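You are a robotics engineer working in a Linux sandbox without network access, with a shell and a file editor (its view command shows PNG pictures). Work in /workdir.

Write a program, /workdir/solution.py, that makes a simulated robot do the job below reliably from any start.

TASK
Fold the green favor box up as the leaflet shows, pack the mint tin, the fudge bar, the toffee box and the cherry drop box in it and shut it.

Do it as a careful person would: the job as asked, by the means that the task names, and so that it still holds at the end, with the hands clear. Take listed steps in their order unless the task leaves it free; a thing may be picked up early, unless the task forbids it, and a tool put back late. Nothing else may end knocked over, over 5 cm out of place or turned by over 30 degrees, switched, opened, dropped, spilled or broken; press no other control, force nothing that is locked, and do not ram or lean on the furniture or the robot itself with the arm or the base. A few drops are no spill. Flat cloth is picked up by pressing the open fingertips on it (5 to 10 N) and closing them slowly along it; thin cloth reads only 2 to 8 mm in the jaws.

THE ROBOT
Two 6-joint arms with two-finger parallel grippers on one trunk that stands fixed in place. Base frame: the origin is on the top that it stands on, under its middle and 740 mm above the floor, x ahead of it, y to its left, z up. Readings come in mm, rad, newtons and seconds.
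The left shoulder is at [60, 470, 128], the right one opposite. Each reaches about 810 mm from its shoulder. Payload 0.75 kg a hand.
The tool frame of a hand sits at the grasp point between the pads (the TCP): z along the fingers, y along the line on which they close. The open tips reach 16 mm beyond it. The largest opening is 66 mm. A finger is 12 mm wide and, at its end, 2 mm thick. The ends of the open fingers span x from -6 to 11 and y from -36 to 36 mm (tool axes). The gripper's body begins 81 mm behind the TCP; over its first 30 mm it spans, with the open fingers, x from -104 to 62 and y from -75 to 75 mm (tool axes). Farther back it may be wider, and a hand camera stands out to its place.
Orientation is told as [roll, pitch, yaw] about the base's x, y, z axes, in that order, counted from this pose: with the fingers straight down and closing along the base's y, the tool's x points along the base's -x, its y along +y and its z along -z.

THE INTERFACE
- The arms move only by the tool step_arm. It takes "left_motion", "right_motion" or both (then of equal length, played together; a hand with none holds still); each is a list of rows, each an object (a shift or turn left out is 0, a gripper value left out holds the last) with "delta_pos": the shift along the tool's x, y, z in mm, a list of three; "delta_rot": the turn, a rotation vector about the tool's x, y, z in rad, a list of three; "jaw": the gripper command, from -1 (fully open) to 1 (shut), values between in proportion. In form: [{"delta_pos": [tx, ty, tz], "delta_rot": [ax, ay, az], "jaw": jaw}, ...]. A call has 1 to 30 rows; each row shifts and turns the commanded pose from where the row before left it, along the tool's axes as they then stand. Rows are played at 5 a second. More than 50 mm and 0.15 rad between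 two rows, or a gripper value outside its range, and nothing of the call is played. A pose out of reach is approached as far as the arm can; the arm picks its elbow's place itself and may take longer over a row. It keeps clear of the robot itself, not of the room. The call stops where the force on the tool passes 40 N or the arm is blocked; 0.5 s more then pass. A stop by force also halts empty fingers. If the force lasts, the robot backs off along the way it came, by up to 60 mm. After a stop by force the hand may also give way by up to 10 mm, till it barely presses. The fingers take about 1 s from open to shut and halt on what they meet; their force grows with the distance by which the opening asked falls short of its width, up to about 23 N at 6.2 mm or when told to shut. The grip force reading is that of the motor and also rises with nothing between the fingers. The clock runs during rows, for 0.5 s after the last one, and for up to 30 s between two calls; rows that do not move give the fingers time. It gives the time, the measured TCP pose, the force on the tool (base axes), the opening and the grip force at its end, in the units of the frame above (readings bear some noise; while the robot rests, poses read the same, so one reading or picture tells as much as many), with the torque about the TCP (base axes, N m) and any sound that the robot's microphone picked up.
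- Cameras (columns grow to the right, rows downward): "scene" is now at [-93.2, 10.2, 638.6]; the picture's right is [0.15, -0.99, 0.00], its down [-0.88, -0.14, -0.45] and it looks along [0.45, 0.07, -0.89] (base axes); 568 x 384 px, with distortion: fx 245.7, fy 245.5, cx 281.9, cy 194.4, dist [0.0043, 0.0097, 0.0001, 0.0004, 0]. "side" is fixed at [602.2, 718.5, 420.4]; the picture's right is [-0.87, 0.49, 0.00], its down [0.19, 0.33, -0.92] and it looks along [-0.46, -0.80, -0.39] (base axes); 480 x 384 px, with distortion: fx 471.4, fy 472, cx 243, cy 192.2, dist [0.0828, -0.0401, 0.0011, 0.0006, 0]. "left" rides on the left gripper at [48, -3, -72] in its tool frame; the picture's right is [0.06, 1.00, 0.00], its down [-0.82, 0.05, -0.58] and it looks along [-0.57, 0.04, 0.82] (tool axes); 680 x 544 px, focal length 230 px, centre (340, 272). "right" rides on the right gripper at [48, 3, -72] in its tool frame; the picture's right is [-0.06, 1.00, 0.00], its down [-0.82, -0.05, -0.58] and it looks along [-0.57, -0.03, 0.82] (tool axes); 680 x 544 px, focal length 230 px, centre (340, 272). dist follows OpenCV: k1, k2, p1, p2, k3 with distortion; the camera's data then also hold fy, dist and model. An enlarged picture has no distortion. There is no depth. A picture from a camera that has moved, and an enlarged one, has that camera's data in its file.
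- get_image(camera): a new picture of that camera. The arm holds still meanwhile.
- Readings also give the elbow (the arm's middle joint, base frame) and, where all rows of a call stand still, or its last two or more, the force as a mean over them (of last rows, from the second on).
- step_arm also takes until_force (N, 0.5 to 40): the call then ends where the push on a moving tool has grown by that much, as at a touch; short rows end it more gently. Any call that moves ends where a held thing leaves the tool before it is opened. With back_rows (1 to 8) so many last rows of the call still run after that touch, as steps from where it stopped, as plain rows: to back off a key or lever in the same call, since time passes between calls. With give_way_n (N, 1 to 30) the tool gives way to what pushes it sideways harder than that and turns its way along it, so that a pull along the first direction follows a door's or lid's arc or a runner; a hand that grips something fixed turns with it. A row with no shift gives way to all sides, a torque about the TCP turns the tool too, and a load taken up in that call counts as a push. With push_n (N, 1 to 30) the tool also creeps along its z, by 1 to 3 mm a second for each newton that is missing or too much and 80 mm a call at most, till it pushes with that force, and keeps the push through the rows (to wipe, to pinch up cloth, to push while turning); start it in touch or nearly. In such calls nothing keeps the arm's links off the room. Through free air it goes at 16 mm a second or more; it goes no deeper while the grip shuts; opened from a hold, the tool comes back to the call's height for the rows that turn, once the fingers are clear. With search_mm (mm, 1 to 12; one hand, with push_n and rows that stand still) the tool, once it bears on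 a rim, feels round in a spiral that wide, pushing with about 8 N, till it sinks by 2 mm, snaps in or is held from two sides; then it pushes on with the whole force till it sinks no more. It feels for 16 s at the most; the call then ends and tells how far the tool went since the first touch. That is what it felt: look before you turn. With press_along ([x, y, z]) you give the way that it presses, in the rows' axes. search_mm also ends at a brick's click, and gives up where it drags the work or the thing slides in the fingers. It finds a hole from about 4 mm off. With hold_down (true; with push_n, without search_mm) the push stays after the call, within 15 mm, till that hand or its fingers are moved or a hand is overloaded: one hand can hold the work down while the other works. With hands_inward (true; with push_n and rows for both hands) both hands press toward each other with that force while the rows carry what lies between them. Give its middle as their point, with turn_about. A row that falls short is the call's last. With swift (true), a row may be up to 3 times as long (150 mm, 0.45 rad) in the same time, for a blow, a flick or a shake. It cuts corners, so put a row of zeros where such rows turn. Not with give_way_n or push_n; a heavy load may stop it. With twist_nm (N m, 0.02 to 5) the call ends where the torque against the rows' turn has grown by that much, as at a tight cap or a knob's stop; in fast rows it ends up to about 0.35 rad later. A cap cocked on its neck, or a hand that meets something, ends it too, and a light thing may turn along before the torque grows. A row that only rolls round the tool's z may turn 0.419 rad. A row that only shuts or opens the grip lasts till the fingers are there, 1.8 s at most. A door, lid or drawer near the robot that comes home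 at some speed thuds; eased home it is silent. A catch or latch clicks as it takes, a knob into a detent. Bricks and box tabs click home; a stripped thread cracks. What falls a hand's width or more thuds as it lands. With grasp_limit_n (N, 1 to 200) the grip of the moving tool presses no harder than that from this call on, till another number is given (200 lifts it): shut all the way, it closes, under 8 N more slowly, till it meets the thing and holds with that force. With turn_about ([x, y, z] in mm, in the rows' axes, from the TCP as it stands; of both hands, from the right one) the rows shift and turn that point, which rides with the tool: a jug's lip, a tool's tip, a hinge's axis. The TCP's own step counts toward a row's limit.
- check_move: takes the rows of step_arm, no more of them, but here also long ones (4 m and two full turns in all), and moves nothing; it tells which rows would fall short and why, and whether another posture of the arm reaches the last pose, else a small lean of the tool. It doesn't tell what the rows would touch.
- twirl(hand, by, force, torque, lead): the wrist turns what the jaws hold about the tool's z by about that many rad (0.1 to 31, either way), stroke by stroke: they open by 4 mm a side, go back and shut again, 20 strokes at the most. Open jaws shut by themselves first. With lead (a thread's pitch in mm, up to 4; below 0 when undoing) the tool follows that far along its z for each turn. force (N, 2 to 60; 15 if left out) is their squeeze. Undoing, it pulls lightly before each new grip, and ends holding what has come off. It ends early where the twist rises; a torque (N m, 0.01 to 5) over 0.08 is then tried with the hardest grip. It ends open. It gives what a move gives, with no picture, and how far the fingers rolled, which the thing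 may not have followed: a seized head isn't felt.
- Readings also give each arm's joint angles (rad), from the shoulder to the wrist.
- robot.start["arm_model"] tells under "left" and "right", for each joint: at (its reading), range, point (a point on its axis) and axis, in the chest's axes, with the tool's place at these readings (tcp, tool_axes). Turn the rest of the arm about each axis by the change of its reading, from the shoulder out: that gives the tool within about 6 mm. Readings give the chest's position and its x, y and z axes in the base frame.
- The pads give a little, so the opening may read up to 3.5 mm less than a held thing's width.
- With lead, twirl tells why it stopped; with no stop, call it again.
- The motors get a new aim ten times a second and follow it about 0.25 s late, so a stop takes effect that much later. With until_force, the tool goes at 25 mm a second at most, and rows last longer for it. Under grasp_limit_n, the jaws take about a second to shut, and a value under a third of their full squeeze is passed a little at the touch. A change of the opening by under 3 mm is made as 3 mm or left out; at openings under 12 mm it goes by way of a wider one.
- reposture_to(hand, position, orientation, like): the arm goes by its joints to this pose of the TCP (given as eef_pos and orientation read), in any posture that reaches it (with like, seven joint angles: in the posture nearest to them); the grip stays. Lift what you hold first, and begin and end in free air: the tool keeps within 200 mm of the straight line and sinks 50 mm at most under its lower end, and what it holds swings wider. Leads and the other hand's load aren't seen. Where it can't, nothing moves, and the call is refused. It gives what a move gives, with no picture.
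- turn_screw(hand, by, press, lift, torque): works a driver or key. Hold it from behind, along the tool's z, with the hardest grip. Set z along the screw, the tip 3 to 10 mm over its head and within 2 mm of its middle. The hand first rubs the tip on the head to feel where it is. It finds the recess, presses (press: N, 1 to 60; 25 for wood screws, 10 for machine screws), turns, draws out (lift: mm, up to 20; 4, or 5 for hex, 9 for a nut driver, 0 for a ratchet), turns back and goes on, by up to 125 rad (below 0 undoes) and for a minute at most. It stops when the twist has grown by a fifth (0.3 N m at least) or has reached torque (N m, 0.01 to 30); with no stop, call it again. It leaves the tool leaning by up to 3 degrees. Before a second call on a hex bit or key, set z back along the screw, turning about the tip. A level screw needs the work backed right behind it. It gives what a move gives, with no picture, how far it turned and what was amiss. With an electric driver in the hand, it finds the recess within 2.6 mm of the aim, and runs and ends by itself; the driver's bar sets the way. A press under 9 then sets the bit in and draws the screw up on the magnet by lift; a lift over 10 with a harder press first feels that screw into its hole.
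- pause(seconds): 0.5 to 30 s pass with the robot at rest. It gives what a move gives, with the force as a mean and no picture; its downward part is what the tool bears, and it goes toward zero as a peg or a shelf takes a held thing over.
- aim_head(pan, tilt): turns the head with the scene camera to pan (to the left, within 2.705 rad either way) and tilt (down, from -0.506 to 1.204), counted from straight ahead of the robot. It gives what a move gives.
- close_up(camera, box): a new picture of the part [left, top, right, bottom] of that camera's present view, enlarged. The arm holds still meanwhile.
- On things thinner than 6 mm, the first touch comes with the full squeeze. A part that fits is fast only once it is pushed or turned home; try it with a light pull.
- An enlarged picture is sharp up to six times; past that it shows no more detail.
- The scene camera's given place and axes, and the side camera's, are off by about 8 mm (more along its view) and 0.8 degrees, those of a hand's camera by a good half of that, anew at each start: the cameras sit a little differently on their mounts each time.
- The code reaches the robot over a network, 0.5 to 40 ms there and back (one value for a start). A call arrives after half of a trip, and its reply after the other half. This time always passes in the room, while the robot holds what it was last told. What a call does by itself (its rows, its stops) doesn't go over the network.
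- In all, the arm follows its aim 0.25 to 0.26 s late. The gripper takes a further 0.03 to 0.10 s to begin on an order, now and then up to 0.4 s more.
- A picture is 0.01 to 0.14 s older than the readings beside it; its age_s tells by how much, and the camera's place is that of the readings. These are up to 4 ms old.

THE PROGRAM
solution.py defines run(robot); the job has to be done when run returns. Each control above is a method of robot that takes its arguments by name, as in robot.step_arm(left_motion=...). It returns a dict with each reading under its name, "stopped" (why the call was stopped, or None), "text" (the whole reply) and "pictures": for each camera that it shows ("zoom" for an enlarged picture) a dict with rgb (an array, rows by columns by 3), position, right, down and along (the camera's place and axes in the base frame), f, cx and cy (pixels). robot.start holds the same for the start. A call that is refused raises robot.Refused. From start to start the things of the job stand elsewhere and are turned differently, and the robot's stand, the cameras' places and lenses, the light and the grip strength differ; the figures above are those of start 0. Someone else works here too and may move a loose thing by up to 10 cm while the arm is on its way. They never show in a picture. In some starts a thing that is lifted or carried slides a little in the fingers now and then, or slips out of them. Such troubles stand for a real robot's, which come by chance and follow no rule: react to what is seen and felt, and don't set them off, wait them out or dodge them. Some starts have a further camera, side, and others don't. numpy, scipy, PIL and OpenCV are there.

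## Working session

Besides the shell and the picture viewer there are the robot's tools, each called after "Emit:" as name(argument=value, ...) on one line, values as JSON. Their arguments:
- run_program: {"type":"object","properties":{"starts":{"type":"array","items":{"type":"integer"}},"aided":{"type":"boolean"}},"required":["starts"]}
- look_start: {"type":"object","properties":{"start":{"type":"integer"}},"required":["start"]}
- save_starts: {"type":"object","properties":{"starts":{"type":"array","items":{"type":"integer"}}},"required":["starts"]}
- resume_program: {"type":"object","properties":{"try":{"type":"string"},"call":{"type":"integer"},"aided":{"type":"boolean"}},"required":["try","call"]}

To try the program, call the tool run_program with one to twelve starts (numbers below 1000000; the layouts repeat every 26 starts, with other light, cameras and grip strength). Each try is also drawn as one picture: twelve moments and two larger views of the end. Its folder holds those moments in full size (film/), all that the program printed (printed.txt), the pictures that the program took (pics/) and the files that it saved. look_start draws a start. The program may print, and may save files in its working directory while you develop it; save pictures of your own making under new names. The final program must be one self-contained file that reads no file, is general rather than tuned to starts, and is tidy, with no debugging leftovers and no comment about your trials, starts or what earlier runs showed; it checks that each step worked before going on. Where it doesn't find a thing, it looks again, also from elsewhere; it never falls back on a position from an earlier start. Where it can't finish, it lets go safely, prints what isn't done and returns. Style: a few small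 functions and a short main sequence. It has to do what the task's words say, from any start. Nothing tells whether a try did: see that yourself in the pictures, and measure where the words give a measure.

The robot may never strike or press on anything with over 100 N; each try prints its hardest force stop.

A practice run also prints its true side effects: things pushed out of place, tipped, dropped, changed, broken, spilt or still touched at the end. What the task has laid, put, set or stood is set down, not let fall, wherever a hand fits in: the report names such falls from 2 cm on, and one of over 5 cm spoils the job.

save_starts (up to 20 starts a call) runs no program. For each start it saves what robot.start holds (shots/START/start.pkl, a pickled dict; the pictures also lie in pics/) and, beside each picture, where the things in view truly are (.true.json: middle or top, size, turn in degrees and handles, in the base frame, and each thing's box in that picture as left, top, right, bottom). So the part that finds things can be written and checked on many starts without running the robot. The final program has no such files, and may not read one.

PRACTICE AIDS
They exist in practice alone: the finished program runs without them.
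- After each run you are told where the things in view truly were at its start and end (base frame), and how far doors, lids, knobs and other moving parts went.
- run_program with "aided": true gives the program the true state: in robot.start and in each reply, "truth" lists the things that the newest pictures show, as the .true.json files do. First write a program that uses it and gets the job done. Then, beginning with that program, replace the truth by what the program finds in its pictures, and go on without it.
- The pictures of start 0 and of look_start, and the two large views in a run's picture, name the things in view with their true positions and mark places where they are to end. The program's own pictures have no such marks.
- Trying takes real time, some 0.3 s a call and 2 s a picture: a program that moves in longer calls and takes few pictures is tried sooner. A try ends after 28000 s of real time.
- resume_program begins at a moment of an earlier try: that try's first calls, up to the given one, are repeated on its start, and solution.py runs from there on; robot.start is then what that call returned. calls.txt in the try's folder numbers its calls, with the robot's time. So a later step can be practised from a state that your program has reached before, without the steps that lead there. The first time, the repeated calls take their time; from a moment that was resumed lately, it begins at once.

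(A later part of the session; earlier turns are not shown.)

```bash
cd /workdir; cat dev/p5_fold.py; cat dev/p8_run.py
```

```text
# ---------------------------------------------------------------- folding

OVERHANG, HOME = 82, (230, 0, -180)
# The back wall springs back to upright from this angle.
CREASE = 156


def polar(centre, radius, angle, below=0):
    """A point of a panel that has turned up by an angle about centre, as (outward, up), or one below it."""
    c, s = np.cos(np.radians(angle)), np.sin(np.radians(angle))
    return centre[0] + radius * c + below * s, centre[1] + radius * s - below * c


def own(arm, panel):
    """The name of that one of a pair of panels which lies on an arm's side."""
    return panel + ('+' if arm.facing > 0 else '-')


def raised(T, height):
    return pose((0, 0, height)) @ T


def backed(T, distance):
    return T @ pose((0, 0, -distance))


def press(rig, spots, force=9, clear=45):
    """Sets fingertips down on the card."""
    rig.move({arm: [raised(T, clear), raised(T, 8)] for arm, T in spots.items()})
    rig.move({arm: [T] for arm, T in spots.items()}, speed=40)
    rig.move({arm: [T] for arm, T in spots.items()}, push={arm: (0, 0, -force) for arm in spots})


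def lift_off(rig, *arms, height=60):
    rig.move({arm: [arm.goal, raised(arm.goal, 10)] for arm in arms}, speed=60)
    rig.move({arm: [raised(arm.goal, height)] for arm in arms})


def stand_by(rig, *arms):
    """Takes hands aside, out of the head's sight of the box."""
    rig.swing({arm: grasp((290, 300 * arm.side, 170), -45 * arm.side + 180, 5) for arm in arms})


def rise(rig, arm, height):
    if arm.goal[2, 3] < height:
        rig.move({arm: [raised(arm.goal, height - arm.goal[2, 3])]})


def retreat(rig):
    for arm in rig.arms:
        rise(rig, arm, 90)
    stand_by(rig, *rig.arms)


def let_go(rig, *arms, gap=40):
    rig.grip({arm: gap for arm in arms})
    rig.move({arm: [backed(arm.goal, 70)] for arm in arms})


def expect(rig, spread, angles):
    for name, angle in angles.items():
        rig.belief.reset(name, spread, angle)


def look(rig, *guesses, spread=10, arm=None):
    """Finds the box anew, from the head or an arm, folded about as in the one of these guesses that fits best."""
    belief = rig.belief
    before = belief.x.copy(), belief.P.copy()
    extent = [apply(belief.box() @ T, outline) for guess in guesses or [{}]
              for T, outline in zip(panel_poses({**belief.angles(), **guess}).values(), OUTLINES)]
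    for shift, yaw, margin, least in ((10, 5, 12, 0.7), (40, 15, 60, 0.6)):
        view, fits = rig.hand_view(arm) if arm else rig.scene_view(np.vstack(extent), margin), []
        for guess in guesses or [{}]:
            belief.x, belief.P = (part.copy() for part in before)
            belief.reset('box', [shift, shift, 0.01, 0.01, 0.01, yaw])
            expect(rig, spread, guess)
            fits.append((view.search_box(), belief.x, belief.P))
        match, belief.x, belief.P = max(fits, key=lambda fit: fit[0])
        if match > least:
            share = view.fit_box((8, 4, 2))
            log('look', np.array([f[0] * 100 for f in fits]), round(share, 2), belief['box'][[0, 1, 5]], {k: round(v) for k, v in belief.angles().items() if any(k in g for g in guesses)})
            return belief.angles()
        log('look BAD', np.array([f[0] * 100 for f in fits]))
    belief.x, belief.P = before
    raise Failed('the box is not as expected')


def near(rig, x, yaw, within):
    """Whether the box stands straight ahead at this distance and bearing."""
    return (np.abs(rig.belief['box'][[0, 1, 5]] - (x, 0, yaw)) < np.multiply(within, (1, 2, 0.8))).all()


def pinch(rig, *arms):
    rig.grip({arm: 0 for arm in arms}); log('pinch', [arm.gap for arm in arms])
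    if min(arm.gap for arm in arms) < 1:
        raise Failed('the fingers missed the card')


def square_up(rig):
    """Slides the flat blank under the fingertips till its front wall hangs squarely over the far edge."""
    spots = {arm: arm.at((-10, 115, 3), 90, 30, 90) for arm in rig.arms}
    rig.swing({arm: raised(T, 60) for arm, T in spots.items()}, gap=rig.both(0))
    press(rig, spots, 4)
    for _ in range(4):
        look(rig)
        if near(rig, rig.edge - OVERHANG, 0, 4):
            break
        box, goal = rig.belief.box(), pose((rig.edge - OVERHANG, 0, 0))
        way = [between(box, goal, share) @ np.linalg.inv(box) for share in (0.25, 0.5, 0.75, 1)]
        rig.move({arm: [pose(apply(T, arm.goal[:3, 3]), arm.goal[:3, :3]) for T in way] for arm in rig.arms},
                 speed=50, push={arm: arm.push for arm in rig.arms})
        rig.belief.x[rig.belief.index['box']] = rig.edge - OVERHANG, 0, 0, 0, 0, 0
    lift_off(rig, *rig.arms)


def is_square(rig):
    look(rig)
    return near(rig, rig.edge - OVERHANG, 0, 5)


def raise_front(rig):
    """Folds the front wall up with a finger from under its overhang, and past upright so that it stays.
    The farther off the edge is, the more the hand has to come from the side to reach."""
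    left, right = rig.arms
    bearing, lean = (np.interp(rig.edge, (365, 425), ends) for ends in ((52, 66), (50, 58)))

    def finger(radius, angle):
        x, z = polar((FLOOR_X, CARD / 2), radius, angle)
        return right.at((x, 35, z), bearing, lean - 0.2 * max(0, angle - 90))

    hold = left.at((-35, 0, 3.5), 110, 35)
    rig.swing({left: raised(hold, 50), right: raised(finger(85, 0), 60)}, gap={left: OPEN, right: 0})
    press(rig, {left: hold})
    look(rig)
    rig.move({right: [finger(85, 10), finger(78, -12)]})
    rig.move({right: [finger(50, -17)]}, speed=40)
    rig.move({right: [finger(46, angle) for angle in np.linspace(-10, 165, 15)]}, speed=60)
    state(rig, 'over')
    rig.wait(18)
    rig.move({right: [finger(46, angle) for angle in (150, 130, 110, 90)] + [finger(90, 70)]})
    lift_off(rig, left, right, height=90)


def front_stands(rig):
    guesses = ({'front': wall, 'front ear+': ear, 'front ear-': ear} for wall, ear in ((90, -20), (45, 0), (0, 0)))
    return look(rig, *guesses)['front'] > 78


def half_turn(start, end):
    """The box's way, as x, y and yaw, by the middle of the table where it has room to turn."""
    way = np.linspace(start, end, 13)[1:]
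    way[:, :2] += ((245, 20) - way[:, :2]) * np.minimum(1, 1.3 * np.sin(np.radians(way[:, 2:])) ** 2)
    return way


def turn_round(rig):
    """Takes the box by its front wall and slides it round, till its lid hangs over the far edge."""
    arm, goal = rig.left, (rig.edge - OVERHANG - 4, 0, -180)
    spot = apply(panel_poses(rig.belief.angles())['front'], (92, 32, CARD / 2))
    grip = rig.belief.box() @ grasp((*spot[:2], 30), 0, 0, -90)
    rig.swing({arm: backed(grip, 60)}, gap={arm: 40})
    rig.move({arm: [grip]}, speed=80)
    rig.settle(arm, within=1.5)
    pinch(rig, arm); state(rig, 'gripped')
    held = np.linalg.inv(rig.belief.box()) @ grip
    way = half_turn(rig.belief['box'][[0, 1, 5]], goal)
    rig.move({arm: [pose((x, y, 1)) @ turn(Z, yaw) @ held for x, y, yaw in way]}, speed=70)
    rig.belief.x[rig.belief.index['box'][[0, 1, 5]]] = goal
    let_go(rig, arm, gap=30)


def is_turned(rig):
    look(rig)
    return near(rig, rig.edge - OVERHANG - 4, -180, 10)


def raise_back(rig):
    """Folds the back wall up, and past upright, by a wing of the overhanging lid. A wall that stands
    already but leans is folded farther."""
    left, right = rig.arms

    def wing(back, lid, out=0):
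        box = rig.belief.box()
        return box @ panel_poses({'back': back, 'lid': lid})['lid'] @ np.linalg.inv(box) \
            @ right.at((-170, 98 + out, CARD / 2), 100, 90, -90)

    stands = rig.belief['back'][0] > 60
    back, lid = (rig.belief['back'][0], rig.belief['lid'][0]) if stands else (0, 0)
    deepest = CREASE + (min(90 - back, 5) if stands else 0)
    hold = left.at((14, -40, 3.5), 0, 14, 180)
    above = raised(wing(back, lid, 50), 30 if stands else 130)
    rig.swing({left: raised(hold, 75), right: above}, gap=rig.both(OPEN))
    press(rig, {left: hold})
    rig.move({right: [wing(back, lid - 4, 50), wing(back, lid - 4)]}, speed=80)
    pinch(rig, right)
    forward = rig.belief.box()[:3, 0]
    if not stands:
        rig.move({right: [wing(angle, 0) for angle in np.linspace(10, 80, 7)]}, speed=70, push={right: Z})
        rig.move({right: [wing(95, -15), wing(110, -33)]}, speed=40, push={right: 3 * forward - 2 * Z})
    rig.move({right: [wing(123, -48), wing(137, -62)]}, speed=40, push={right: 2.5 * forward - 6 * Z}); full(rig, '137')
    force = 7
    for _ in range(8):
        rig.move({right: [wing(deepest, 82 - deepest)]}, speed=20, push={right: -force * Z})
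        rig.wait(2); state(rig, f'bear {force:.0f}')
        force = np.clip(force + 0.5 * (right.tip() - right.goal)[2, 3], 0, 18)
    full(rig, 'waited')
    rig.move({right: [wing(135, -60), wing(104, -48)]}, speed=70)
    rig.grip({right: 50}); full(rig, 'open')
    rig.move({right: [wing(92, -42), wing(92, -42, 60)]}, speed=70); full(rig, 'out')
    lift_off(rig, left, height=100)


def back_stands(rig):
    """Whether the back wall is upright. If it leaned, its ears would stand too high for the side walls."""
    guesses = ({'back': wall, 'lid': lid, 'back ear+': ear, 'back ear-': ear}
               for wall, lid, ear in ((90, -42, -30), (45, 0, 0), (0, 0, 0)))
    return look(rig, *guesses)['back'] > 86.5


def hold_front(rig, arm):
    """Pinches the front wall, holding it upright and the box on the table."""
    x = apply(panel_poses(rig.belief.angles())['front'], (92, 0, CARD / 2))[0]
    over = arm.at((x, 48, 28), 90, 15, 180)
    box = rig.belief.box()
    hold = box @ turn(Y, 2.5, (FLOOR_X, 0, 0)) @ np.linalg.inv(box) @ arm.at((FLOOR_X, 48, 28), 90, 15, 180)
    rig.swing({arm: backed(over, 60)}, gap={arm: 40})
    rig.move({arm: [over]}, speed=80)
    rig.settle(arm, within=1.5)
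    rig.move({arm: [hold]}, speed=10, gap={arm: 0})
    expect(rig, 2, {'front': 88})


def fold_ear(rig, arm, wall):
    """Sweeps an ear inward, far enough that it springs back to square."""
    name = own(arm, wall + ' ear')
    end = 1 if wall == 'front' else -1

    def finger(angle, radius=39):
        ear = panel_poses({**rig.belief.angles(), name: angle})[name]
        x, y, _ = apply(ear, (end * 76, arm.facing * (90 + radius), -7))
        if wall == 'front':
            return arm.at((x, abs(y), 18), 105, 20, 165)
        bearing, lean = (np.interp(angle, (55, 90, 125, 160), v) for v in ((90, 90, 55, 35), (40, 24, 15, 18)))
        return arm.at((x, abs(y), 18), bearing, lean, 290 - bearing)

    start = -60 if wall == 'front' else rig.belief[name][0] - 18
    outside = finger(start, 39 if wall == 'front' else 64)
    rig.swing({arm: raised(backed(outside, 45), 30)}, gap={arm: 0})
    rig.move({arm: [backed(outside, 45), outside, finger(start)]})
    rig.move({arm: [finger(angle) for angle in np.linspace(start, 158, 10)[1:]]}, speed=70)
    rig.wait(5); full(rig, name)
    rig.move({arm: [finger(angle) for angle in (140, 115, 90, 70)]})
    rig.move({arm: [backed(arm.goal, 30), raised(backed(arm.goal, 30), 40)]}); full(rig, 'rest')
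    expect(rig, 3, {name: 88})


def fold_ears(rig):
    """Draws the box back from the edge and folds the ears that are still out."""
    for arm, other in (rig.arms[::-1], rig.arms):
        hold_front(rig, other); state(rig, 'held')
        shift = pose((*(HOME[:2] - rig.belief['box'][:2]), 0))
        if np.linalg.norm(shift[:3, 3]) > 10:
            rig.move({other: [raised(shift @ other.goal, 1), shift @ other.goal]}, speed=70)
            rig.belief.x[rig.belief.index['box'][:2]] = HOME[:2]; state(rig, 'slid')
        look(rig)
        for wall in ('back', 'front'):
            if rig.belief[own(arm, wall + ' ear')] < 45:
                fold_ear(rig, arm, wall)
        let_go(rig, other); state(rig, 'let go')


def ears_are_in(rig):
    ears = {name: 88 for name in NAMES if 'ear' in name}
    look(rig, {'back': 84, 'lid': -42})
    angles = look(rig, ears, spread=50)
    expect(rig, 3, {name: 88 for name in ears if angles[name] > 45})
    return min(angles[name] for name in ears) > 45


def right_back(rig, arm):
    """Draws the back wall upright again by an ear: the inner walls roll over only between upright walls."""
    def ear(back):
        box = rig.belief.box()
        return box @ turn(Y, back - 90, (-FLOOR_X, 0, CARD / 2)) @ np.linalg.inv(box) \
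            @ arm.at((-27, 90, 24), 90, 0, 90) @ turn(Y, 20)

    rig.swing({arm: backed(ear(84), 65)}, gap={arm: 40})
    rig.move({arm: [ear(84)]}, speed=80)
    rig.grip({arm: 0}); full(rig, 'ear')
    rig.move({arm: [ear(95)]}, speed=30, push={arm: -3 * Z}); full(rig, 'upright')
    let_go(rig, arm); full(rig, 'righted')
    expect(rig, 2, {'back': 88})


def astride(arm, y, z, lean=48, gap=0):
    return arm.at((12, y, z), 90, lean, -90, gap)


def roll_side(rig, arm, other, heel):
    """Raises an outer wall and rolls its inner wall over the ears. The other hand holds the box, and tilts
    it about its far end, the heel, to let a finger under the card."""
    rig.swing({arm: astride(arm, 228, 60)}, gap={arm: 0})
    rig.move({arm: [astride(arm, 222, 7)]}, speed=80)
    rig.settle(arm, within=1.5)
    box, hold = rig.belief.box(), other.goal
    tilted = box @ turn(X, 5 * arm.facing, (0, -heel * arm.facing, 0)) @ np.linalg.inv(box) @ hold
    rig.move({other: [raised(tilted, 4)]}, speed=30); full(rig, 'lifted')
    rig.move({arm: [astride(arm, 188, 8)]}, speed=50)
    rig.move({other: [hold], arm: [astride(arm, 185, 20)]}, speed=30, push={other: -4 * Z})
    rig.move({arm: [astride(arm, 176, 42)]}, speed=60)
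    rig.grip({arm: 48})
    rig.move({arm: [astride(arm, *polar((FLOOR_Y, 1.5), 89, a), 48, -48) for a in (55, 70, 85, 95)]}, speed=70); full(rig, 'up')
    way = (103, 48, 48), (98, 38, 45), (97, 36, 28), (97, 33, 10)
    rig.move({arm: [astride(arm, y, z, lean, 48) for y, z, lean in way]}, speed=60); full(rig, 'down')
    for gap, z in ((44, 18), (40, 7), (30, 7), (22, 7), (14, 7)):
        rig.move({arm: [astride(arm, 96, z, 1, gap)]}, speed=40, gap={arm: gap}); state(rig, f'gap {gap}')
    seat_tabs(rig, arm)


def seat_tabs(rig, *arms):
    """Squeezes rolled walls and leans inward, so that the inner fingertips drive the tabs into their slots."""
    rig.grip({arm: 0 for arm in arms}); tabs(rig, 'shut')
    rig.move({arm: [astride(arm, 90, 8, lean) for lean in (-7, 0)] for arm in arms}, speed=8); state(rig, 'seated'); tabs(rig)


def straddle(rig, *arms):
    rig.swing({arm: astride(arm, 90, 90, 0) for arm in arms}, gap={arm: 34 for arm in arms})
    rig.move({arm: [astride(arm, 90, 8, 0)] for arm in arms}, speed=60)
    seat_tabs(rig, *arms)


def fold_sides(rig):
    left, right = rig.arms
    if rig.belief[own(left, 'outer')] > 80:
        straddle(rig, left)
    else:
        hold_front(rig, right)
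        right_back(rig, left)
        roll_side(rig, left, right, 205)
        let_go(rig, right)
    if rig.belief[own(right, 'outer')] < 80:
        roll_side(rig, right, left, 95)
    let_go(rig, left, right, gap=60)


def sides_stand(rig):
    def side(mark, *angles):
        return {panel + mark: angle for panel, angle in zip(('outer', 'top', 'inner'), angles)}

    states = ((90, 88, 92), (45, 45, 45), (0, 0, 0))
    angles = look(rig, *({**side('+', *a), **side('-', *b)} for a in states for b in states), spread=3)
    return min(angles['outer+'], angles['outer-']) > 80


def lock_sides(rig):
    """Presses the rolled walls home."""
    if not tabs_have_clicked(rig):
        straddle(rig, *rig.arms)
        let_go(rig, *rig.arms, gap=30)
    spots = {arm: arm.at((6, 87.5, 56), 90, 0, 180) for arm in rig.arms}
    rig.swing({arm: raised(T, 40) for arm, T in spots.items()}, gap=rig.both(44))
    press(rig, spots, 17, clear=20)
    rig.wait(2); state(rig, 'pressed')
    lift_off(rig, *rig.arms, height=40); tabs(rig, 'lifted')


def tabs_have_clicked(rig):
    return rig.clicks >= 4


# ---------------------------------------------------------------- the job

def free_hands(rig):
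    """Lets go of whatever the hands are at. A sweet that is still in a hand is put back first."""
    for arm in rig.arms:
        place, arm.taken_from = arm.taken_from, None
        with suppress(Failed):
            if place is not None:
                rig.grip({arm: 0})
                if arm.gap > 10:
                    rise(rig, arm, 72)
                    rig.swing({arm: over(place, 72)})
                    rig.move({arm: [over(place, GRIP_HEIGHT)]}, speed=60)
            if not arm.is_aside:
                let_go(rig, arm, gap=min(arm.gap + 20, OPEN))


def carry_out(rig, act, is_done, tries):
    for _ in range(tries):
        try:
            act(rig)
        except Failed as trouble:
            print('Trouble:', trouble); log('TROUBLE', trouble); state(rig, 'trouble')
            free_hands(rig)
        retreat(rig)
        if is_done(rig):
            return
        log('NOT DONE')
    raise Failed(f'no success in {tries} tries')


STEPS = [
    ('find the box', calibrate, is_calibrated, 2),
    ('make room on the table', clear_table, table_is_clear, 10),
    ('lay the box to the edge', square_up, is_square, 3),
    ('fold the front wall', raise_front, front_stands, 3),
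    ('turn the box round', turn_round, is_turned, 3),
    ('fold the back wall', raise_back, back_stands, 4),
    ('fold the ears', fold_ears, ears_are_in, 3),
    ('fold the side walls', fold_sides, sides_stand, 3),
    ('lock the tabs', lock_sides, tabs_have_clicked, 3),
    *((f'pack the {name}', partial(pack, name=name), partial(is_packed, name=name), 7) for name in SLOT),
    ('shut the lid', shut_lid, is_shut, 4),
]


def run(robot):
    rig = Rig(robot)
    for k, (_, act, is_done, tries) in enumerate(STEPS):
        try:
            carry_out(rig, act, is_done, tries)
        except (Failed, robot.Refused) as trouble:
            with suppress(Failed, robot.Refused):
                free_hands(rig)
                retreat(rig)
            print(f'Stopped: {trouble}. Not done:', '; '.join(step[0] for step in STEPS[k:]))
            return
    print('The box is folded, packed and shut.')
```

```bash
cd /workdir; cat dev/p3_move.py; cat dev/stages.py; cat dev/mk.sh; cat dev/dbg.py
```

```text
# ---------------------------------------------------------------- moving

STIFFNESS = np.array([60, 265, 227, 78, 37, 10.4])
FRICTION = np.array([4, 16, 10, 4, 5, 4]) * 1e-3


def grasp(tip, bearing, lean, roll=0):
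    """A pose of the fingertips. The hand leans from upright toward a bearing. At roll 0 the fingers close
    across that bearing, with the camera underneath."""
    return pose(tip) @ turn(Z, bearing) @ turn(Y, lean) @ turn(Z, roll) @ turn(X, 180)


class Arm:
    """Plans in true poses of the fingertips and leads the soft joints by what their friction holds back."""

    def __init__(self, start, hand, belief):
        self.hand, self.side, self.belief, self.chain = hand, SIDE[hand], belief, belief.chains[hand]
        self.mount = np.linalg.inv(read_tool(start, hand) @ FINGERTIP) @ Picture(start['pictures'][hand]).told
        self.sag, self.calibrated, self.taken_from = np.zeros(3), False, None
        self.read(start)
        self.let_be()

    def read(self, reply):
        rough = np.array(reply[self.hand + '_joint angles'])[JOINTS]
        self.q = self.chain.solve(read_tool(reply, self.hand), rough)[0]
        self.gap = reply[self.hand + '_finger_gap']

    def let_be(self):
        """Takes the measured pose as the commanded one, as the robot does at the start and after a stop."""
        self.aim, self.command = self.q.copy(), self.chain.forward(self.q)
        self.heading, self.bias, self.push = np.zeros(6), np.zeros(6), np.zeros(3)

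    def tip(self, q=None):
        return self.belief.fingertip(self.hand, self.q if q is None else q)

    @property
    def goal(self):
        return self.tip(self.aim)

    @property
    def is_aside(self):
        return self.goal[2, 3] > 160 and abs(self.goal[1, 3]) > 280

    @property
    def facing(self):
        """The sign of the box's y on this arm's side."""
        return self.side if self.belief.box()[0, 0] > 0 else -self.side

    def at(self, tip, bearing, lean, roll=0, lower=0):
        """A grasp in the box frame, told as for the left hand and mirrored for the right. With the gap
        between the fingers given as lower, the point is that of the lower finger."""
        s = self.facing
        return self.belief.box() @ grasp(np.multiply(tip, (1, s, 1)), s * bearing, lean, s * roll) \
            @ pose((0, -s * np.sign(roll) * lower / 2, 0))

    def joints_for(self, goal, q):
        q, miss = self.chain.solve(goal, q, self.tip)
        if miss > 1 or (q < self.chain.range[:, 0] + 0.02).any() or (q > self.chain.range[:, 1] - 0.02).any():
            raise Failed(f'the {self.hand} hand cannot reach {np.round(goal[:3, 3])}')
        return q

    def posture_for(self, goal):
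        """The joint angles for a goal with the forearm turned least."""
        found = []
        for bend, roll in ((1, 0), (1, 2), (1, -2), (-1, 0), (-1, 2), (-1, -2)):
            try:
                found.append(self.joints_for(goal, np.r_[self.chain.rest[:3], 0, bend, roll]))
            except Failed:
                pass
        if not found:
            raise Failed(f'the {self.hand} hand cannot reach {np.round(goal[:3, 3])}')
        return min(found, key=lambda q: abs(q[3]) + (q[4] < 0))

    def row(self, q, push):
        """The row that takes the joints to q, with the fingertips pushing with a force (N) on what they touch."""
        self.heading = np.clip(self.heading + (q - self.aim) / 1e-3, -1, 1)
        self.bias *= np.exp(-np.abs(q - self.aim) / 0.04)
        self.aim, self.push = q, push
        strain = self.chain.jacobian(q)[:3].T @ push / 1000 / STIFFNESS
        self.heading = np.clip(self.heading + 0.3 * strain / FRICTION, -1, 1)
        lag = FRICTION * self.heading
        reach = np.hypot(*(apply(self.chain.forward(q), (0, 0, -100)) - self.chain.points[1])[:2])
        lag[1] += (reach - 330) * (2.2e-5 * self.heading[1] - 5.5e-5)
        command = pose(-self.sag) @ self.chain.forward(q + lag + self.bias + strain)
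        step = np.linalg.inv(self.command) @ command
        self.command = command
        return {'delta_pos': step[:3, 3].tolist(), 'delta_rot': rotvec(step).tolist()}


class Rig:
    def __init__(self, robot):
        self.robot, self.reply = robot, robot.start
        self.belief = Belief({hand: Chain(robot.start, hand) for hand in HANDS})
        self.arms = self.left, self.right = [Arm(robot.start, hand, self.belief) for hand in HANDS]
        self.scene = Picture(robot.start['pictures']['scene'])
        self.edge, self.ends, self.gains, self.sweets, self.packed, self.clicks = None, None, {}, {}, {}, 0

    def both(self, value):
        return dict.fromkeys(self.arms, value)

    def nearer(self, place):
        return self.left if place[1] > 0 else self.right

    def call(self, control, **arguments):
        self.reply = getattr(self.robot, control)(**arguments)
        self.clicks += self.reply['text'].count('click')
        for arm in self.arms if control in ('step_arm', 'pause') else ():
            arm.read(self.reply)
        return self.reply

    def play(self, plans, gap=None, **options):
        """Plays each arm's list of joint angles and pushes. Card that slips from the fingers is no cause to stop."""
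        gap, slips = gap or {}, 0
        while any(plans.values()):
            rows = {arm: [arm.row(*step) if step else {} for step in plan[:30]] for arm, plan in plans.items()}
            for arm in gap:
                rows[arm][0]['jaw'] = 1 - 2 * gap[arm] / OPEN
            stop = self.call('step_arm', **{arm.hand + '_motion': rows[arm] for arm in rows}, **options)['stopped']
            done = 30
            if 'short by' in self.reply['text']:
                stop = 'the pose is out of reach'
            if stop:
                log('STOP', stop)
                for arm in self.arms:
                    arm.let_be()
                slips += 1
                if 'left the tool' not in stop or slips > 3 or any(arm.taken_from is not None for arm in plans):
                    raise Failed('a move was stopped: ' + stop)
                done = int(re.search(r'row (\d+)', stop)[1]) - 1
            plans = {arm: plan[done:] for arm, plan in plans.items()}

    def move(self, paths, speed=120, gap=None, push=None):
        """Leads each arm through its list of poses, at a speed in mm/s. The fingers go to their gap at
        once; the push (N, per arm) is reached by the end of the first stretch."""
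        plans = {arm: [(arm.aim, arm.push)] for arm in paths}
        for goals in zip(*paths.values()):
            starts = [arm.tip(plan[-1][0]) for arm, plan in plans.items()]
            pushes = [(plan[-1][1], np.array((push or {}).get(arm, (0, 0, 0)), float)) for arm, plan in plans.items()]
            span = max(max(np.linalg.norm(b[:3, 3] - a[:3, 3]) * 5 / speed,
                           np.linalg.norm(rotvec(a.T @ b)) / min(0.09, speed / 700), np.linalg.norm(g - f) / 2.5)
                       for a, b, (f, g) in zip(starts, goals, pushes))
            count = max(1, int(np.ceil(span - 0.1)))
            for share in np.arange(1, count + 1) / count:
                for (arm, plan), a, b, (f, g) in zip(plans.items(), starts, goals, pushes):
                    plan.append((arm.joints_for(between(a, b, share), plan[-1][0]), f + share * (g - f)))
        self.play({arm: plan[1:] for arm, plan in plans.items()}, gap)

    def swing(self, goals, gap=None):
        """Takes arms by their joints to poses in free air, and learns there how far they sag."""
        ways = {arm: np.linspace(arm.aim, arm.posture_for(goal), 41) for arm, goal in goals.items()}
        steps = [np.linalg.inv(arm.tip(p)) @ arm.tip(q) for arm, way in ways.items() for p, q in zip(way, way[1:])]
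        count = int(np.ceil(40 * max(max(np.linalg.norm(T[:3, 3]) / 30, np.linalg.norm(rotvec(T)) / 0.1)
                                     for T in steps)))
        count = max(count, *(int(np.abs(way[-1] - way[0]).max() / 0.14) + 1 for way in ways.values()))
        self.play({arm: [(q, np.zeros(3)) for q in np.linspace(way[0], way[-1], count + 1)[1:]]
                   for arm, way in ways.items()}, gap)
        for arm in goals:
            arm.sag = np.clip(arm.sag + 0.3 * (arm.tip() - arm.goal)[:3, 3], -8, 8)

    def clear(self, arm, goals):
        """Whether the arm passes through these poses without meeting the robot itself."""
        way = list(np.linspace(arm.aim, arm.posture_for(goals[0]), 9)[1:])
        for goal in goals[1:]:
            way.append(arm.joints_for(goal, way[-1]))
        poses = [arm.command] + [arm.chain.forward(q) for q in way]
        steps = [np.linalg.inv(a) @ b for a, b in zip(poses, poses[1:])]
        rows = [{'delta_pos': step[:3, 3].tolist(), 'delta_rot': rotvec(step).tolist()} for step in steps]
        return 'fall short' not in self.call('check_move', **{arm.hand + '_motion': rows})['text']

    def settle(self, *arms, within=0.7):
        """Corrects the commands of hands in free air till they stand at their goals."""
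        for _ in range(5):
            off = [arm for arm in arms if np.linalg.norm((arm.tip() - arm.goal)[:3, 3]) > within]
            if not off:
                return
            for arm in off:
                error = arm.aim - arm.q
                matters = np.linalg.norm(arm.chain.jacobian(arm.q)[:3], axis=0) * np.abs(error) > within / 2
                back = matters & (error * arm.heading < 0)
                arm.heading = np.where(back, np.sign(error), arm.heading)
                bias = np.where(back, -0.35 * FRICTION * arm.heading, arm.bias + 0.9 * error * matters)
                arm.bias = bias.clip(-0.04, 0.04)
            self.play({arm: [(arm.aim, arm.push)] for arm in off})

    def upthrust(self, arm):
        return self.reply[arm.hand + '_force'][2]

    def grip(self, gaps, force=200):
        self.play({arm: [None] for arm in gaps}, gaps, grasp_limit_n=force)

    def wait(self, seconds):
        self.call('pause', seconds=seconds)

    def picture(self, camera, box=None):
        """A new picture, enlarged to a box if one is given. A camera's first one sets its colour balance."""
        if box is None:
            data = self.call('get_image', camera=camera)['pictures'][camera]
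        else:
            data = self.call('close_up', camera=camera, box=box.tolist())['pictures']['zoom']
        if camera not in self.gains:
            self.gains[camera] = balance(data['rgb'])
        return Picture(data, self.gains[camera])

    def hand_view(self, arm):
        return View(self.belief, self.picture(arm.hand), arm)

    def scene_view(self, points=None, margin=6):
        """The head's picture, enlarged to the part that shows the points if any are given."""
        if points is None:
            return View(self.belief, self.picture('scene'))
        pixels = self.scene.project(self.scene.told @ nudge(self.belief['scene']), np.array(points, float))
        size = np.array(self.scene.rgb.shape[1::-1])
        box = np.r_[np.clip(pixels.min(0) - margin, 0, size - 20), np.clip(pixels.max(0) + margin, 20, size)]
        return View(self.belief, self.picture('scene', box))

TAGS = 'cal clear square front turned back ears sides locked mint fudge toffee cherry done'.split()
def go(rig, first='cal', last='done'):
    for tag, (_, act, is_done, tries) in list(zip(TAGS, STEPS))[TAGS.index(first):TAGS.index(last) + 1]:
        carry_out(rig, act, is_done, tries); state(rig, '## ' + tag); ckpt(rig, tag)
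    log('   ALL', {k[:9]: int(round(v)) for k, v in LAST.items() if np.ndim(v) == 0 and abs(v) > 2})
#!/bin/bash
# usage: mk.sh < experiment
cd /workdir; cat dev/p[0-9]_*.py dev/dbg.py dev/stages.py - > solution.py


# ---- development only
import pickle, sys, time, os
np.set_printoptions(precision=1, suppress=True, linewidth=220)
LOG = open('log.txt', 'w') if __name__ != '__main__' else sys.stdout
def log(*a):
    print(*a, file=LOG); LOG.flush()
def overlay(view, name=None):
    im = view.picture.rgb[..., ::-1].copy()
    which, locate, normal = view.outline()
    for u, v in locate(): im[int(v + .5), int(u + .5)] = (0, 0, 255)
    if name: cv2.imwrite(name, im)
    return im
def true_box(truth):
    M={'left front ear':(79.1,-113.4),'right front ear':(79.1,113.4),'left outer wall':(0,-120.1),'right outer wall':(0,120.1),'left wall top':(0,-149.8),'right wall top':(0,149.8),'left inner wall':(0,-179.1),'right inner wall':(0,179.1),'left back ear':(-79.1,-113.4),'right back ear':(-79.1,113.4),'':(0,0)}
    A=[];B=[]
    for t in truth:
        n=t['name'][len('green favor box '):]
        if t['name'].startswith('green') and n in M: A.append(complex(*M[n]));B.append(complex(*t['centre'][:2]))
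    A=np.array(A);B=np.array(B); r=((B-B.mean())*np.conj(A-A.mean())).sum(); r/=abs(r); o=B.mean()-r*A.mean()
    return np.array([o.real,o.imag,np.degrees(np.angle(r))])
TN = {'front wall':'front','back wall':'back','lid':'lid'}
for w_, m_ in (('left','-'),('right','+')):
    TN.update({w_+' front ear':'front ear'+m_, w_+' back ear':'back ear'+m_, w_+' outer wall':'outer'+m_, w_+' wall top':'top'+m_, w_+' inner wall':'inner'+m_, w_+' lid wing':'wing'+m_})
def truth_line(reply):
    out = []
    for t in reply.get('truth') or []:
        n = t['name'][len('green favor box '):]
        if t['name'] == 'green favor box': out.insert(0, f"box{t['centre']}y{t['yaw']-90:.0f}t{t['tilt']}")
        elif 'now' in t and abs(t['now']) > 0.5: out.append(f"{TN.get(n, n)}={t['now']:.0f}")
    return ' '.join(out)
class Counted:
    def __init__(self, robot, n=0):
        self.r, self.n, self.start, self.last, self.moved = robot, n, robot.start, robot.start, robot.start
        self.Refused = robot.Refused
    def __getattr__(self, k):
        def f(**a):
            self.n += 1; self.last = getattr(self.r, k)(**a)
            if 'left_force' in self.last: self.moved = self.last
            if 'sound' in self.last['text'] or 'click' in self.last['text']: log('  SOUND', [l for l in self.last['text'].split('\n') if 'sound' in l or 'click' in l])
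            if k == 'step_arm' and 'short' in self.last['text']: log('  SHORT', [l[:200] for l in self.last['text'].split('\n') if 'short' in l])
            return self.last
        return f
def ckpt(rig, name):
    robot = rig.robot; rig.robot = None
    d = dict(n=robot.n, rig={k: v for k, v in rig.__dict__.items() if k not in ('belief', 'arms', 'left', 'right', 'scene')}, scene=rig.scene.__dict__,
             x=rig.belief.x, P=rig.belief.P, start=rig.first, arms=[{k: v for k, v in a.__dict__.items() if k not in ('belief', 'chain')} for a in rig.arms])
    pickle.dump(d, open(f'ck_{name}.pkl', 'wb')); rig.robot = robot; log('CKPT', name, 'call', robot.n, 't', robot.moved['time_s'])
def fresh(robot):
    rig = Rig(Counted(robot)); rig.first = robot.start; return rig
def restore(robot, path):
    d = pickle.load(open(path, 'rb'))
    class F: start = d['start']
    rig = Rig(F); rig.__dict__.update(d['rig']); rig.robot = Counted(robot, d['n']); rig.belief.x, rig.belief.P = d['x'], d['P']; rig.scene.__dict__ = d['scene']
    for a, s in zip(rig.arms, d['arms']): s.pop('goal', 0); a.__dict__.update(s)
    return rig
SNAPS = []; SNAP = False
LAST = {}
def state(rig, tag=''):
    B = np.linalg.inv(rig.belief.box()); I = lambda v: ','.join(str(int(round(x))) for x in v)
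    arms = [f"{a.hand[0].upper()} {I((B @ a.tip())[:3, 3])} e{I(B[:3,:3] @ (a.tip() - a.goal)[:3, 3])} F{I(rig.robot.moved[a.hand + '_force'])} g{a.gap:.0f}" for a in rig.arms if a.tip()[2, 3] < 160]
    now = truth_now(rig.robot.last); new = {k: v for k, v in now.items() if np.abs(np.subtract(LAST.get(k, 0), v)).max() > 1.4}; LAST.update(new)
    log(f'{tag:8s}', *arms, '|', *[f'{k}={I(np.atleast_1d(v))}' for k, v in new.items()])
def truth_now(reply):
    out = {}
    for t in reply.get('truth') or []:
        n = t['name'][len('green favor box '):]
        if t['name'] == 'green favor box': out['box'] = (*t['centre'], t['yaw'] - 90, t['tilt'])
        elif 'now' in t: out[TN.get(n, n)] = t['now']
        elif not t['name'].startswith('green') and 'yaw' in t: out[t['name'][:5]] = (*t['centre'], t['yaw'])
    return out
def snap(rig, tag='', at=(0, 0, 30), size=330, cams=('side', 'scene')):
    if not SNAP: return state(rig, tag)
    P = apply(rig.belief.box(), at); ims = []
    for cam in cams:
        if cam in HANDS:
            im = rig.robot.get_image(camera=cam)['pictures'][cam]['rgb']
        else:
            pic = rig.first['pictures'][cam]; H, W = pic['rgb'].shape[:2]; d = P - pic['position']; z = d @ pic['along']
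            c = np.array([pic['cx'] + pic['f'] * (d @ pic['right']) / z, pic['cy'] + pic['f'] * (d @ pic['down']) / z]); w = min(W, size * pic['f'] / z); h = w * H / W
            x = float(np.clip(c[0] - w / 2, 0, W - w)); y = float(np.clip(c[1] - h / 2, 0, H - h))
            im = rig.robot.close_up(camera=cam, box=[x, y, x + w, y + h])['pictures']['zoom']['rgb']
        im = cv2.resize((255 * (im[..., ::-1] / 255.) ** .75).astype(np.uint8), (400, 300), interpolation=cv2.INTER_AREA)
        cv2.putText(im, tag, (4, 16), 0, .55, (0, 0, 255), 2); SNAPS.append(im)
    n = 4 if len(SNAPS) > 3 else len(SNAPS); L = SNAPS + [0 * SNAPS[0]] * (-len(SNAPS) % n)
    cv2.imwrite('snaps.png', np.vstack([np.hstack(L[i:i + n]) for i in range(0, len(L), n)]))
    state(rig, tag)
def run(robot):
    import traceback
    try: experiment(robot)
    except Exception: log(traceback.format_exc()[-900:])
TRACE = []
_play = Rig.play
def play(self, rows, gap=None, **o):
    _play(self, rows, gap, **o)
    for arm in rows:
        TRACE.append(dict(hand=arm.hand, q=arm.q.copy(), aim=arm.aim.copy(), sent=arm.chain.solve(arm.command, arm.aim)[0], heading=arm.heading.copy(), push=arm.push.copy(), t=self.reply['time_s'], F=self.reply[arm.hand + '_force'], tip=arm.tip(), n=len(rows[arm])))
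    if len(TRACE) % 20 < 2: pickle.dump(TRACE, open('trace.pkl', 'wb'))
Rig.play = play
FULL = False
def full(rig, tag):
    if not FULL and not tag.startswith('##'): return state(rig, tag)
    t = rig.robot.get_image(camera='side')['truth'] if 'side' in rig.first['pictures'] else []
    rig.robot.get_image(camera='scene'); rig.robot.last = {'truth': t + rig.robot.last['truth']}; state(rig, tag)
import itertools
from scipy.spatial import ConvexHull
def cube(x,y,z): return np.array(list(itertools.product(x,y,z)),float)
def hand_parts(gap):
    P = {}
    for s,n in ((1,'f+'),(-1,'f-')):
        g = gap/2
        P[n] = np.vstack([cube((-5.5,5.5),(g,g+2.5),(0,)), cube((-22,17.5),(g,g+24.5),(-50,))])*(1,s,1)
        P[n+'u'] = np.vstack([cube((-22,17.5),(g+2,g+24.5),(-50,)), cube((-27,24),(g+3,g+27),(-68,)), cube((-24,18),(g,g+27),(-95,))])*(1,s,1)
    P['rail'] = cube((-24,20),(-75,75),(-95,-119)); P['motor'] = cube((-30,30),(-38,38),(-119,-216))
    P['d405'] = np.vstack([cube((-107,-60),(-23,23),(-100,-145)), cube((-20,),(-23,23),(-115,-150))]); P['cam'] = cube((26,60),(-19,19),(-76,-110))
    return {n: (ConvexHull(p).equations, np.vstack([p, (p[:, None] + p[None]).reshape(-1, 3) / 2])) for n, p in P.items()}
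PPTS = []
for k_ in range(len(NAMES)):
    r_, c_ = np.nonzero(PANEL_MAP[::6, ::6] == k_); PPTS.append(np.vstack([np.c_[c_*6-280, r_*6-240, 0*r_+1.5], EDGE_POINT[EDGE_PANEL == k_]]))
def clearance(rig, ways, gaps, lim=15):
    pts = [apply(T, p) for T, p in zip(rig.belief.panels(), PPTS)]; own = np.concatenate([[k]*len(p) for k, p in enumerate(pts)]); pts = np.vstack(pts); worst = {}
    M = {a: hand_parts(max(a.gap, gaps.get(a, 0))) for a in rig.arms}
    n = len(next(iter(ways.values())))
    for i in range(n):
        Ts = {a: a.tip(ways[a][i] if a in ways else a.aim) for a in rig.arms}
        for a in ways:
            b = rig.arms[a is rig.left]; I = np.linalg.inv(Ts[a]); loc = apply(I, pts); oth = apply(I @ Ts[b], np.vstack([v for _, v in M[b].values()]))
            for name, (eq, v) in M[a].items():
                d = (loc @ eq[:, :3].T + eq[:, 3]).max(1); w = apply(Ts[a], v)
                for what, dd in ((NAMES[own[d.argmin()]], d.min() - 1.5), ('table', w[:, 2].min() - 12), ('hand', (oth @ eq[:, :3].T + eq[:, 3]).max(1).min() - 10),
                                 ('pole', (np.hypot(w[:, 0] - 30 + 0.2 * w[:, 2], w[:, 1]) - np.where(w[:, 2] < 25, 45, 20)).min() - 10)):
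                    key = (a.hand[0], what)
                    if dd < worst.get(key, (lim,))[0]: worst[key] = (round(dd), name, f'{i}/{n}')
    if worst: log('  CLOSE', worst)
_swing = Rig.swing
def swing(self, goals, gap=None):
    def spy(self_, plans, g=None, **o):
        Rig.play = play
        clearance(self, {a: [q for q, _ in p] for a, p in plans.items()}, gap or {}); play(self_, plans, g, **o)
    Rig.play = spy
    try: _swing(self, goals, gap)
    finally: Rig.play = play
Rig.swing = swing

def versus(rig, tag, name, score, place):
    t = [t for t in rig.robot.last.get('truth') or [] if t['name'] == name]
    e = '' if not t or place is None else np.r_[place[:2] - t[0]['centre'][:2], (place[2] - t[0]['yaw'] + 90) % 180 - 90]
    log(' ', tag, name[:5], round(score, 2), place, 'err', e)
def tabs(rig, tag=''):
    n = truth_now(rig.robot.last); out = []
    for m in '+-':
        if all(k + m in n for k in ('outer', 'top', 'inner')):
            o, t, i = (n[k + m] for k in ('outer', 'top', 'inner')); a = np.radians(np.cumsum([o, t, i])); L = np.array([53, 7, 53])
            out.append(f"{m} {o:.1f} {t:.1f} {i:.1f} y{93.2 + L @ np.cos(a):.1f} z{1.5 + L @ np.sin(a):.1f}")
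    log(f'   tab {tag:8s}', *out, 'clicks', rig.clicks, 'gaps', [round(a.gap, 1) for a in rig.arms])
```

```bash
cd /workdir; ls runs | tail -15; grep -n -A60 "## ears" runs/102_start721208/log.txt | cut -c1-230 | head -90
```

```text
100_start621022
101_start1003
101_start27317
101_start316609
101_start466862
101_start621022
101_start696930
101_start743956
101_start794137
102_start180670
102_start360645
102_start438878
102_start621022
102_start721208
102_start935075
98:## ears  |
99-CKPT ears call 204 t 364.7
100-ear      L -30,-91,24 e0,-1,-2 F-1,-3,4 g2 R 55,49,27 e0,1,-1 F1,5,-1 g2 | box=215,5,2,-180,0
101-upright  L -24,-91,21 e1,-1,-1 F0,-2,6 g2 R 56,49,27 e0,1,-1 F1,6,0 g2 | front=87
102-righted  L 4,-89,86 e-1,1,1 F0,0,-4 g40 R 56,49,27 e0,1,-1 F1,4,0 g2 |
103-lifted   L 14,-222,6 e2,0,-1 F0,0,3 g0 R 54,53,42 e-1,2,-4 F3,7,-1 g2 | box=217,1,16,-182,7 front=82 outer+=2 back=92
104-up       L 12,-103,72 e0,-1,0 F-4,5,1 g48 R 55,51,26 e0,3,-2 F-1,-7,4 g2 | box=217,1,2,-182,0 inner-=6 top-=8 front=88 outer-=88 back ear-=89 outer+=1
105-down     L 11,-74,39 e-1,-1,2 F-2,6,2 g48 R 55,51,26 e0,3,-1 F-1,-7,4 g2 | top-=99 inner-=10 outer-=90
106-gap 44   L 12,-74,22 e0,0,4 F-1,5,2 g44 R 55,51,26 e0,3,-1 F0,-4,4 g2 | inner-=38
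107-gap 40   L 12,-77,9 e0,-1,1 F0,-3,3 g41 R 55,51,26 e0,3,-1 F0,-5,3 g2 | inner-=52
108-gap 30   L 13,-82,6 e1,-1,-1 F1,-9,-3 g30 R 55,49,26 e0,1,-1 F-1,-2,1 g2 | box=216,5,2,-181,0 inner-=62 outer-=89
109-gap 22   L 13,-84,7 e1,1,0 F1,-14,0 g23 R 55,48,27 e0,0,-1 F0,1,1 g2 | inner-=78 top-=87
110-STOP stopped in row 1 (left hand): the held thing left the tool; the commanded pose is now the measured one
111-gap 14   L 13,-88,8 e1,1,1 F-3,2,3 g14 R 55,48,27 e0,0,0 F1,2,-1 g2 | inner-=103 top-=71
112-   tab shut     - 90.0 70.4 109.8 y86.8 z3.8 clicks 0 gaps [8.1, 1.9]
113-seated   L 12,-89,7 e0,1,-1 F2,-7,-2 g8 R 54,48,27 e0,1,0 F0,1,-1 g2 | inner-=107 top-=73
114-   tab          - 89.9 73.4 106.9 y86.8 z3.5 clicks 0 gaps [8.1, 1.9]
115-lifted   L 11,-90,10 e-1,1,-3 F2,-7,-2 g8 R 12,221,7 e0,-1,0 F-1,-1,-6 g0 | box=218,5,13,-181,4
116-up       L 10,-91,6 e-2,-1,-2 F-2,7,4 g8 R 12,102,73 e0,1,1 F-2,-7,2 g48 | box=218,6,2,-181,0 inner+=6 top+=7 outer+=90 back ear+=90
117-down     L 10,-91,6 e-2,-1,-2 F0,5,4 g8 R 12,73,39 e0,-1,2 F-3,-7,1 g48 | top+=99 inner+=11
118-gap 44   L 10,-90,6 e-2,0,-2 F0,4,7 g8 R 12,72,21 e0,-2,3 F-3,-6,2 g44 | inner+=36
119-gap 40   L 10,-90,6 e-2,0,-2 F0,3,5 g8 R 12,76,8 e0,0,1 F0,3,3 g40 | inner+=50 front ear+=90
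120-gap 30   L 10,-90,5 e-2,0,-3 F1,1,4 g8 R 13,80,4 e1,-1,-3 F3,11,-3 g28 | inner+=62 outer+=89
121-gap 22   L 11,-89,5 e-1,1,-3 F0,1,3 g8 R 12,84,5 e0,-1,-2 F2,11,-2 g22 | box=218,4,2,-181,0 inner+=83 top+=83
122-STOP stopped in row 1 (right hand): the held thing left the tool; the commanded pose is now the measured one
123-gap 14   L 11,-89,5 e0,0,0 F0,0,2 g8 R 12,88,8 e0,-1,1 F-1,-4,-4 g12 | outer-=90 inner-=105 inner+=106 top-=76 top+=71
124-   tab shut     + 89.9 70.7 109.4 y86.7 z3.8 - 90.4 76.1 104.3 y86.8 z3.1 clicks 0 gaps [8.1, 8.4]
125-seated   L 11,-90,6 e0,-1,0 F0,0,2 g8 R 12,89,6 e0,-1,-3 F2,8,0 g8 | inner+=112 top+=68
126-   tab          + 90.1 68.4 111.7 y86.8 z4.1 - 90.0 75.1 105.2 y86.7 z3.3 clicks 0 gaps [8.1, 8.1]
127-look [92.7 86.4 77.8 96.6 89.4 81.4 85.5 78.2 69.8] 0.4 [ 220.7   10.2 -183. ] {'outer+': 45, 'top+': 45, 'inner+': 45, 'outer-': 91, 'top-': 88, 'inner-': 92}
128-NOT DONE
129-   tab shut     - 89.9 77.8 102.6 y86.7 z3.0 clicks 0 gaps [8.1, 60.1]
130-  SOUND ['heard: click, click']
131-seated   L 11,-90,7 e-1,0,-1 F3,-6,-2 g8 | box=217,12,3,-183,1 inner-=102 top-=79 front ear+=88
132-   tab          - 89.8 79.0 101.5 y86.8 z2.9 clicks 2 gaps [8.1, 60.1]
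133-lifted   L 11,-91,11 e-1,0,-2 F2,-6,-2 g8 R 12,221,7 e0,-1,0 F1,2,1 g0 | box=218,12,14,-183,5 top+=54 outer+=52
134-up       L 11,-90,6 e-1,0,-2 F-3,6,2 g8 R 12,99,74 e0,-2,2 F-2,-7,4 g48 | box=218,12,2,-183,0 inner+=63 top+=57 outer+=54 back ear+=88
135-down     L 11,-90,6 e-1,0,-2 F0,4,3 g8 R 11,62,63 e-1,-11,25 F-5,-6,21 g47 | inner+=11 top+=94 front ear+=133 outer+=83
136-STOP stopped in row 3 (right hand): the force on the tool passed its limit at 40 N (the readings are from after the stop); the commanded pose is now the measured one
137-TROUBLE a move was stopped: stopped in row 3 (right hand): the force on the tool passed its limit at 40 N (the readings are from after the stop); the commanded pose is now the measured one
138-trouble  L 11,-90,6 e0,0,0 F1,1,3 g8 R 12,61,60 e0,0,0 F1,3,8 g44 | inner+=20 top+=85 outer+=85
139-look [92.  85.4 77.  96.2 89.1 81.  84.8 77.6 69.4] 0.41 [ 223.3   12.3 -182.7] {'outer+': 48, 'top+': 48, 'inner+': 47, 'outer-': 91, 'top-': 88, 'inner-': 92}
140-NOT DONE
141-   tab shut     - 89.7 79.3 101.2 y86.8 z2.8 clicks 2 gaps [8.1, 64.2]
142-seated   L 12,-90,6 e0,0,-2 F2,-7,-2 g8 | box=220,14,3,-183,1 front=91 front ear+=89
143-   tab          - 89.8 79.0 101.4 y86.7 z2.9 clicks 2 gaps [8.1, 64.2]
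144-lifted   L 12,-91,12 e0,-1,-1 F4,-6,-1 g8 R 12,222,5 e0,0,-2 F-2,-2,3 g0 | box=221,15,15,-183,5 top+=54 outer+=51
145-up       L 13,-91,6 e1,-1,-2 F-3,5,2 g8 R 12,102,74 e0,0,2 F-3,-6,2 g48 | box=220,14,2,-183,0 inner+=36 top+=61 outer+=54
146-down     L 12,-91,6 e0,-1,-2 F-1,5,4 g8 R 9,65,63 e-3,-8,26 F-3,-10,24 g48 | inner+=40 top+=74 front ear+=110 outer+=71 back ear+=106
147-STOP stopped in row 3 (right hand): the force on the tool passed its limit at 40 N (the readings are from after the stop); the commanded pose is now the measured one
148-TROUBLE a move was stopped: stopped in row 3 (right hand): the force on the tool passed its limit at 40 N (the readings are from after the stop); the commanded pose is now the measured one
149-trouble  L 12,-91,6 e0,0,0 F0,2,2 g8 R 10,64,60 e0,0,0 F2,4,8 g44 | outer+=72 back ear+=93
150-look [92.1 86.2 77.4 96.4 89.2 81.1 85.1 78.1 69.9] 0.39 [ 225.3   15.6 -182.4] {'outer+': 45, 'top+': 45, 'inner+': 45, 'outer-': 90, 'top-': 88, 'inner-': 92}
151-NOT DONE
152-Traceback (most recent call last):
153-  File "solution.py", line 1799, in run
154-    try: experiment(robot)
155-         ~~~~~~~~~~^^^^^^^
156-  File "solution.py", line 1877, in experiment
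157-    rig = fresh(robot); go(rig); print('done')
158-                        ~~^^^^^
```

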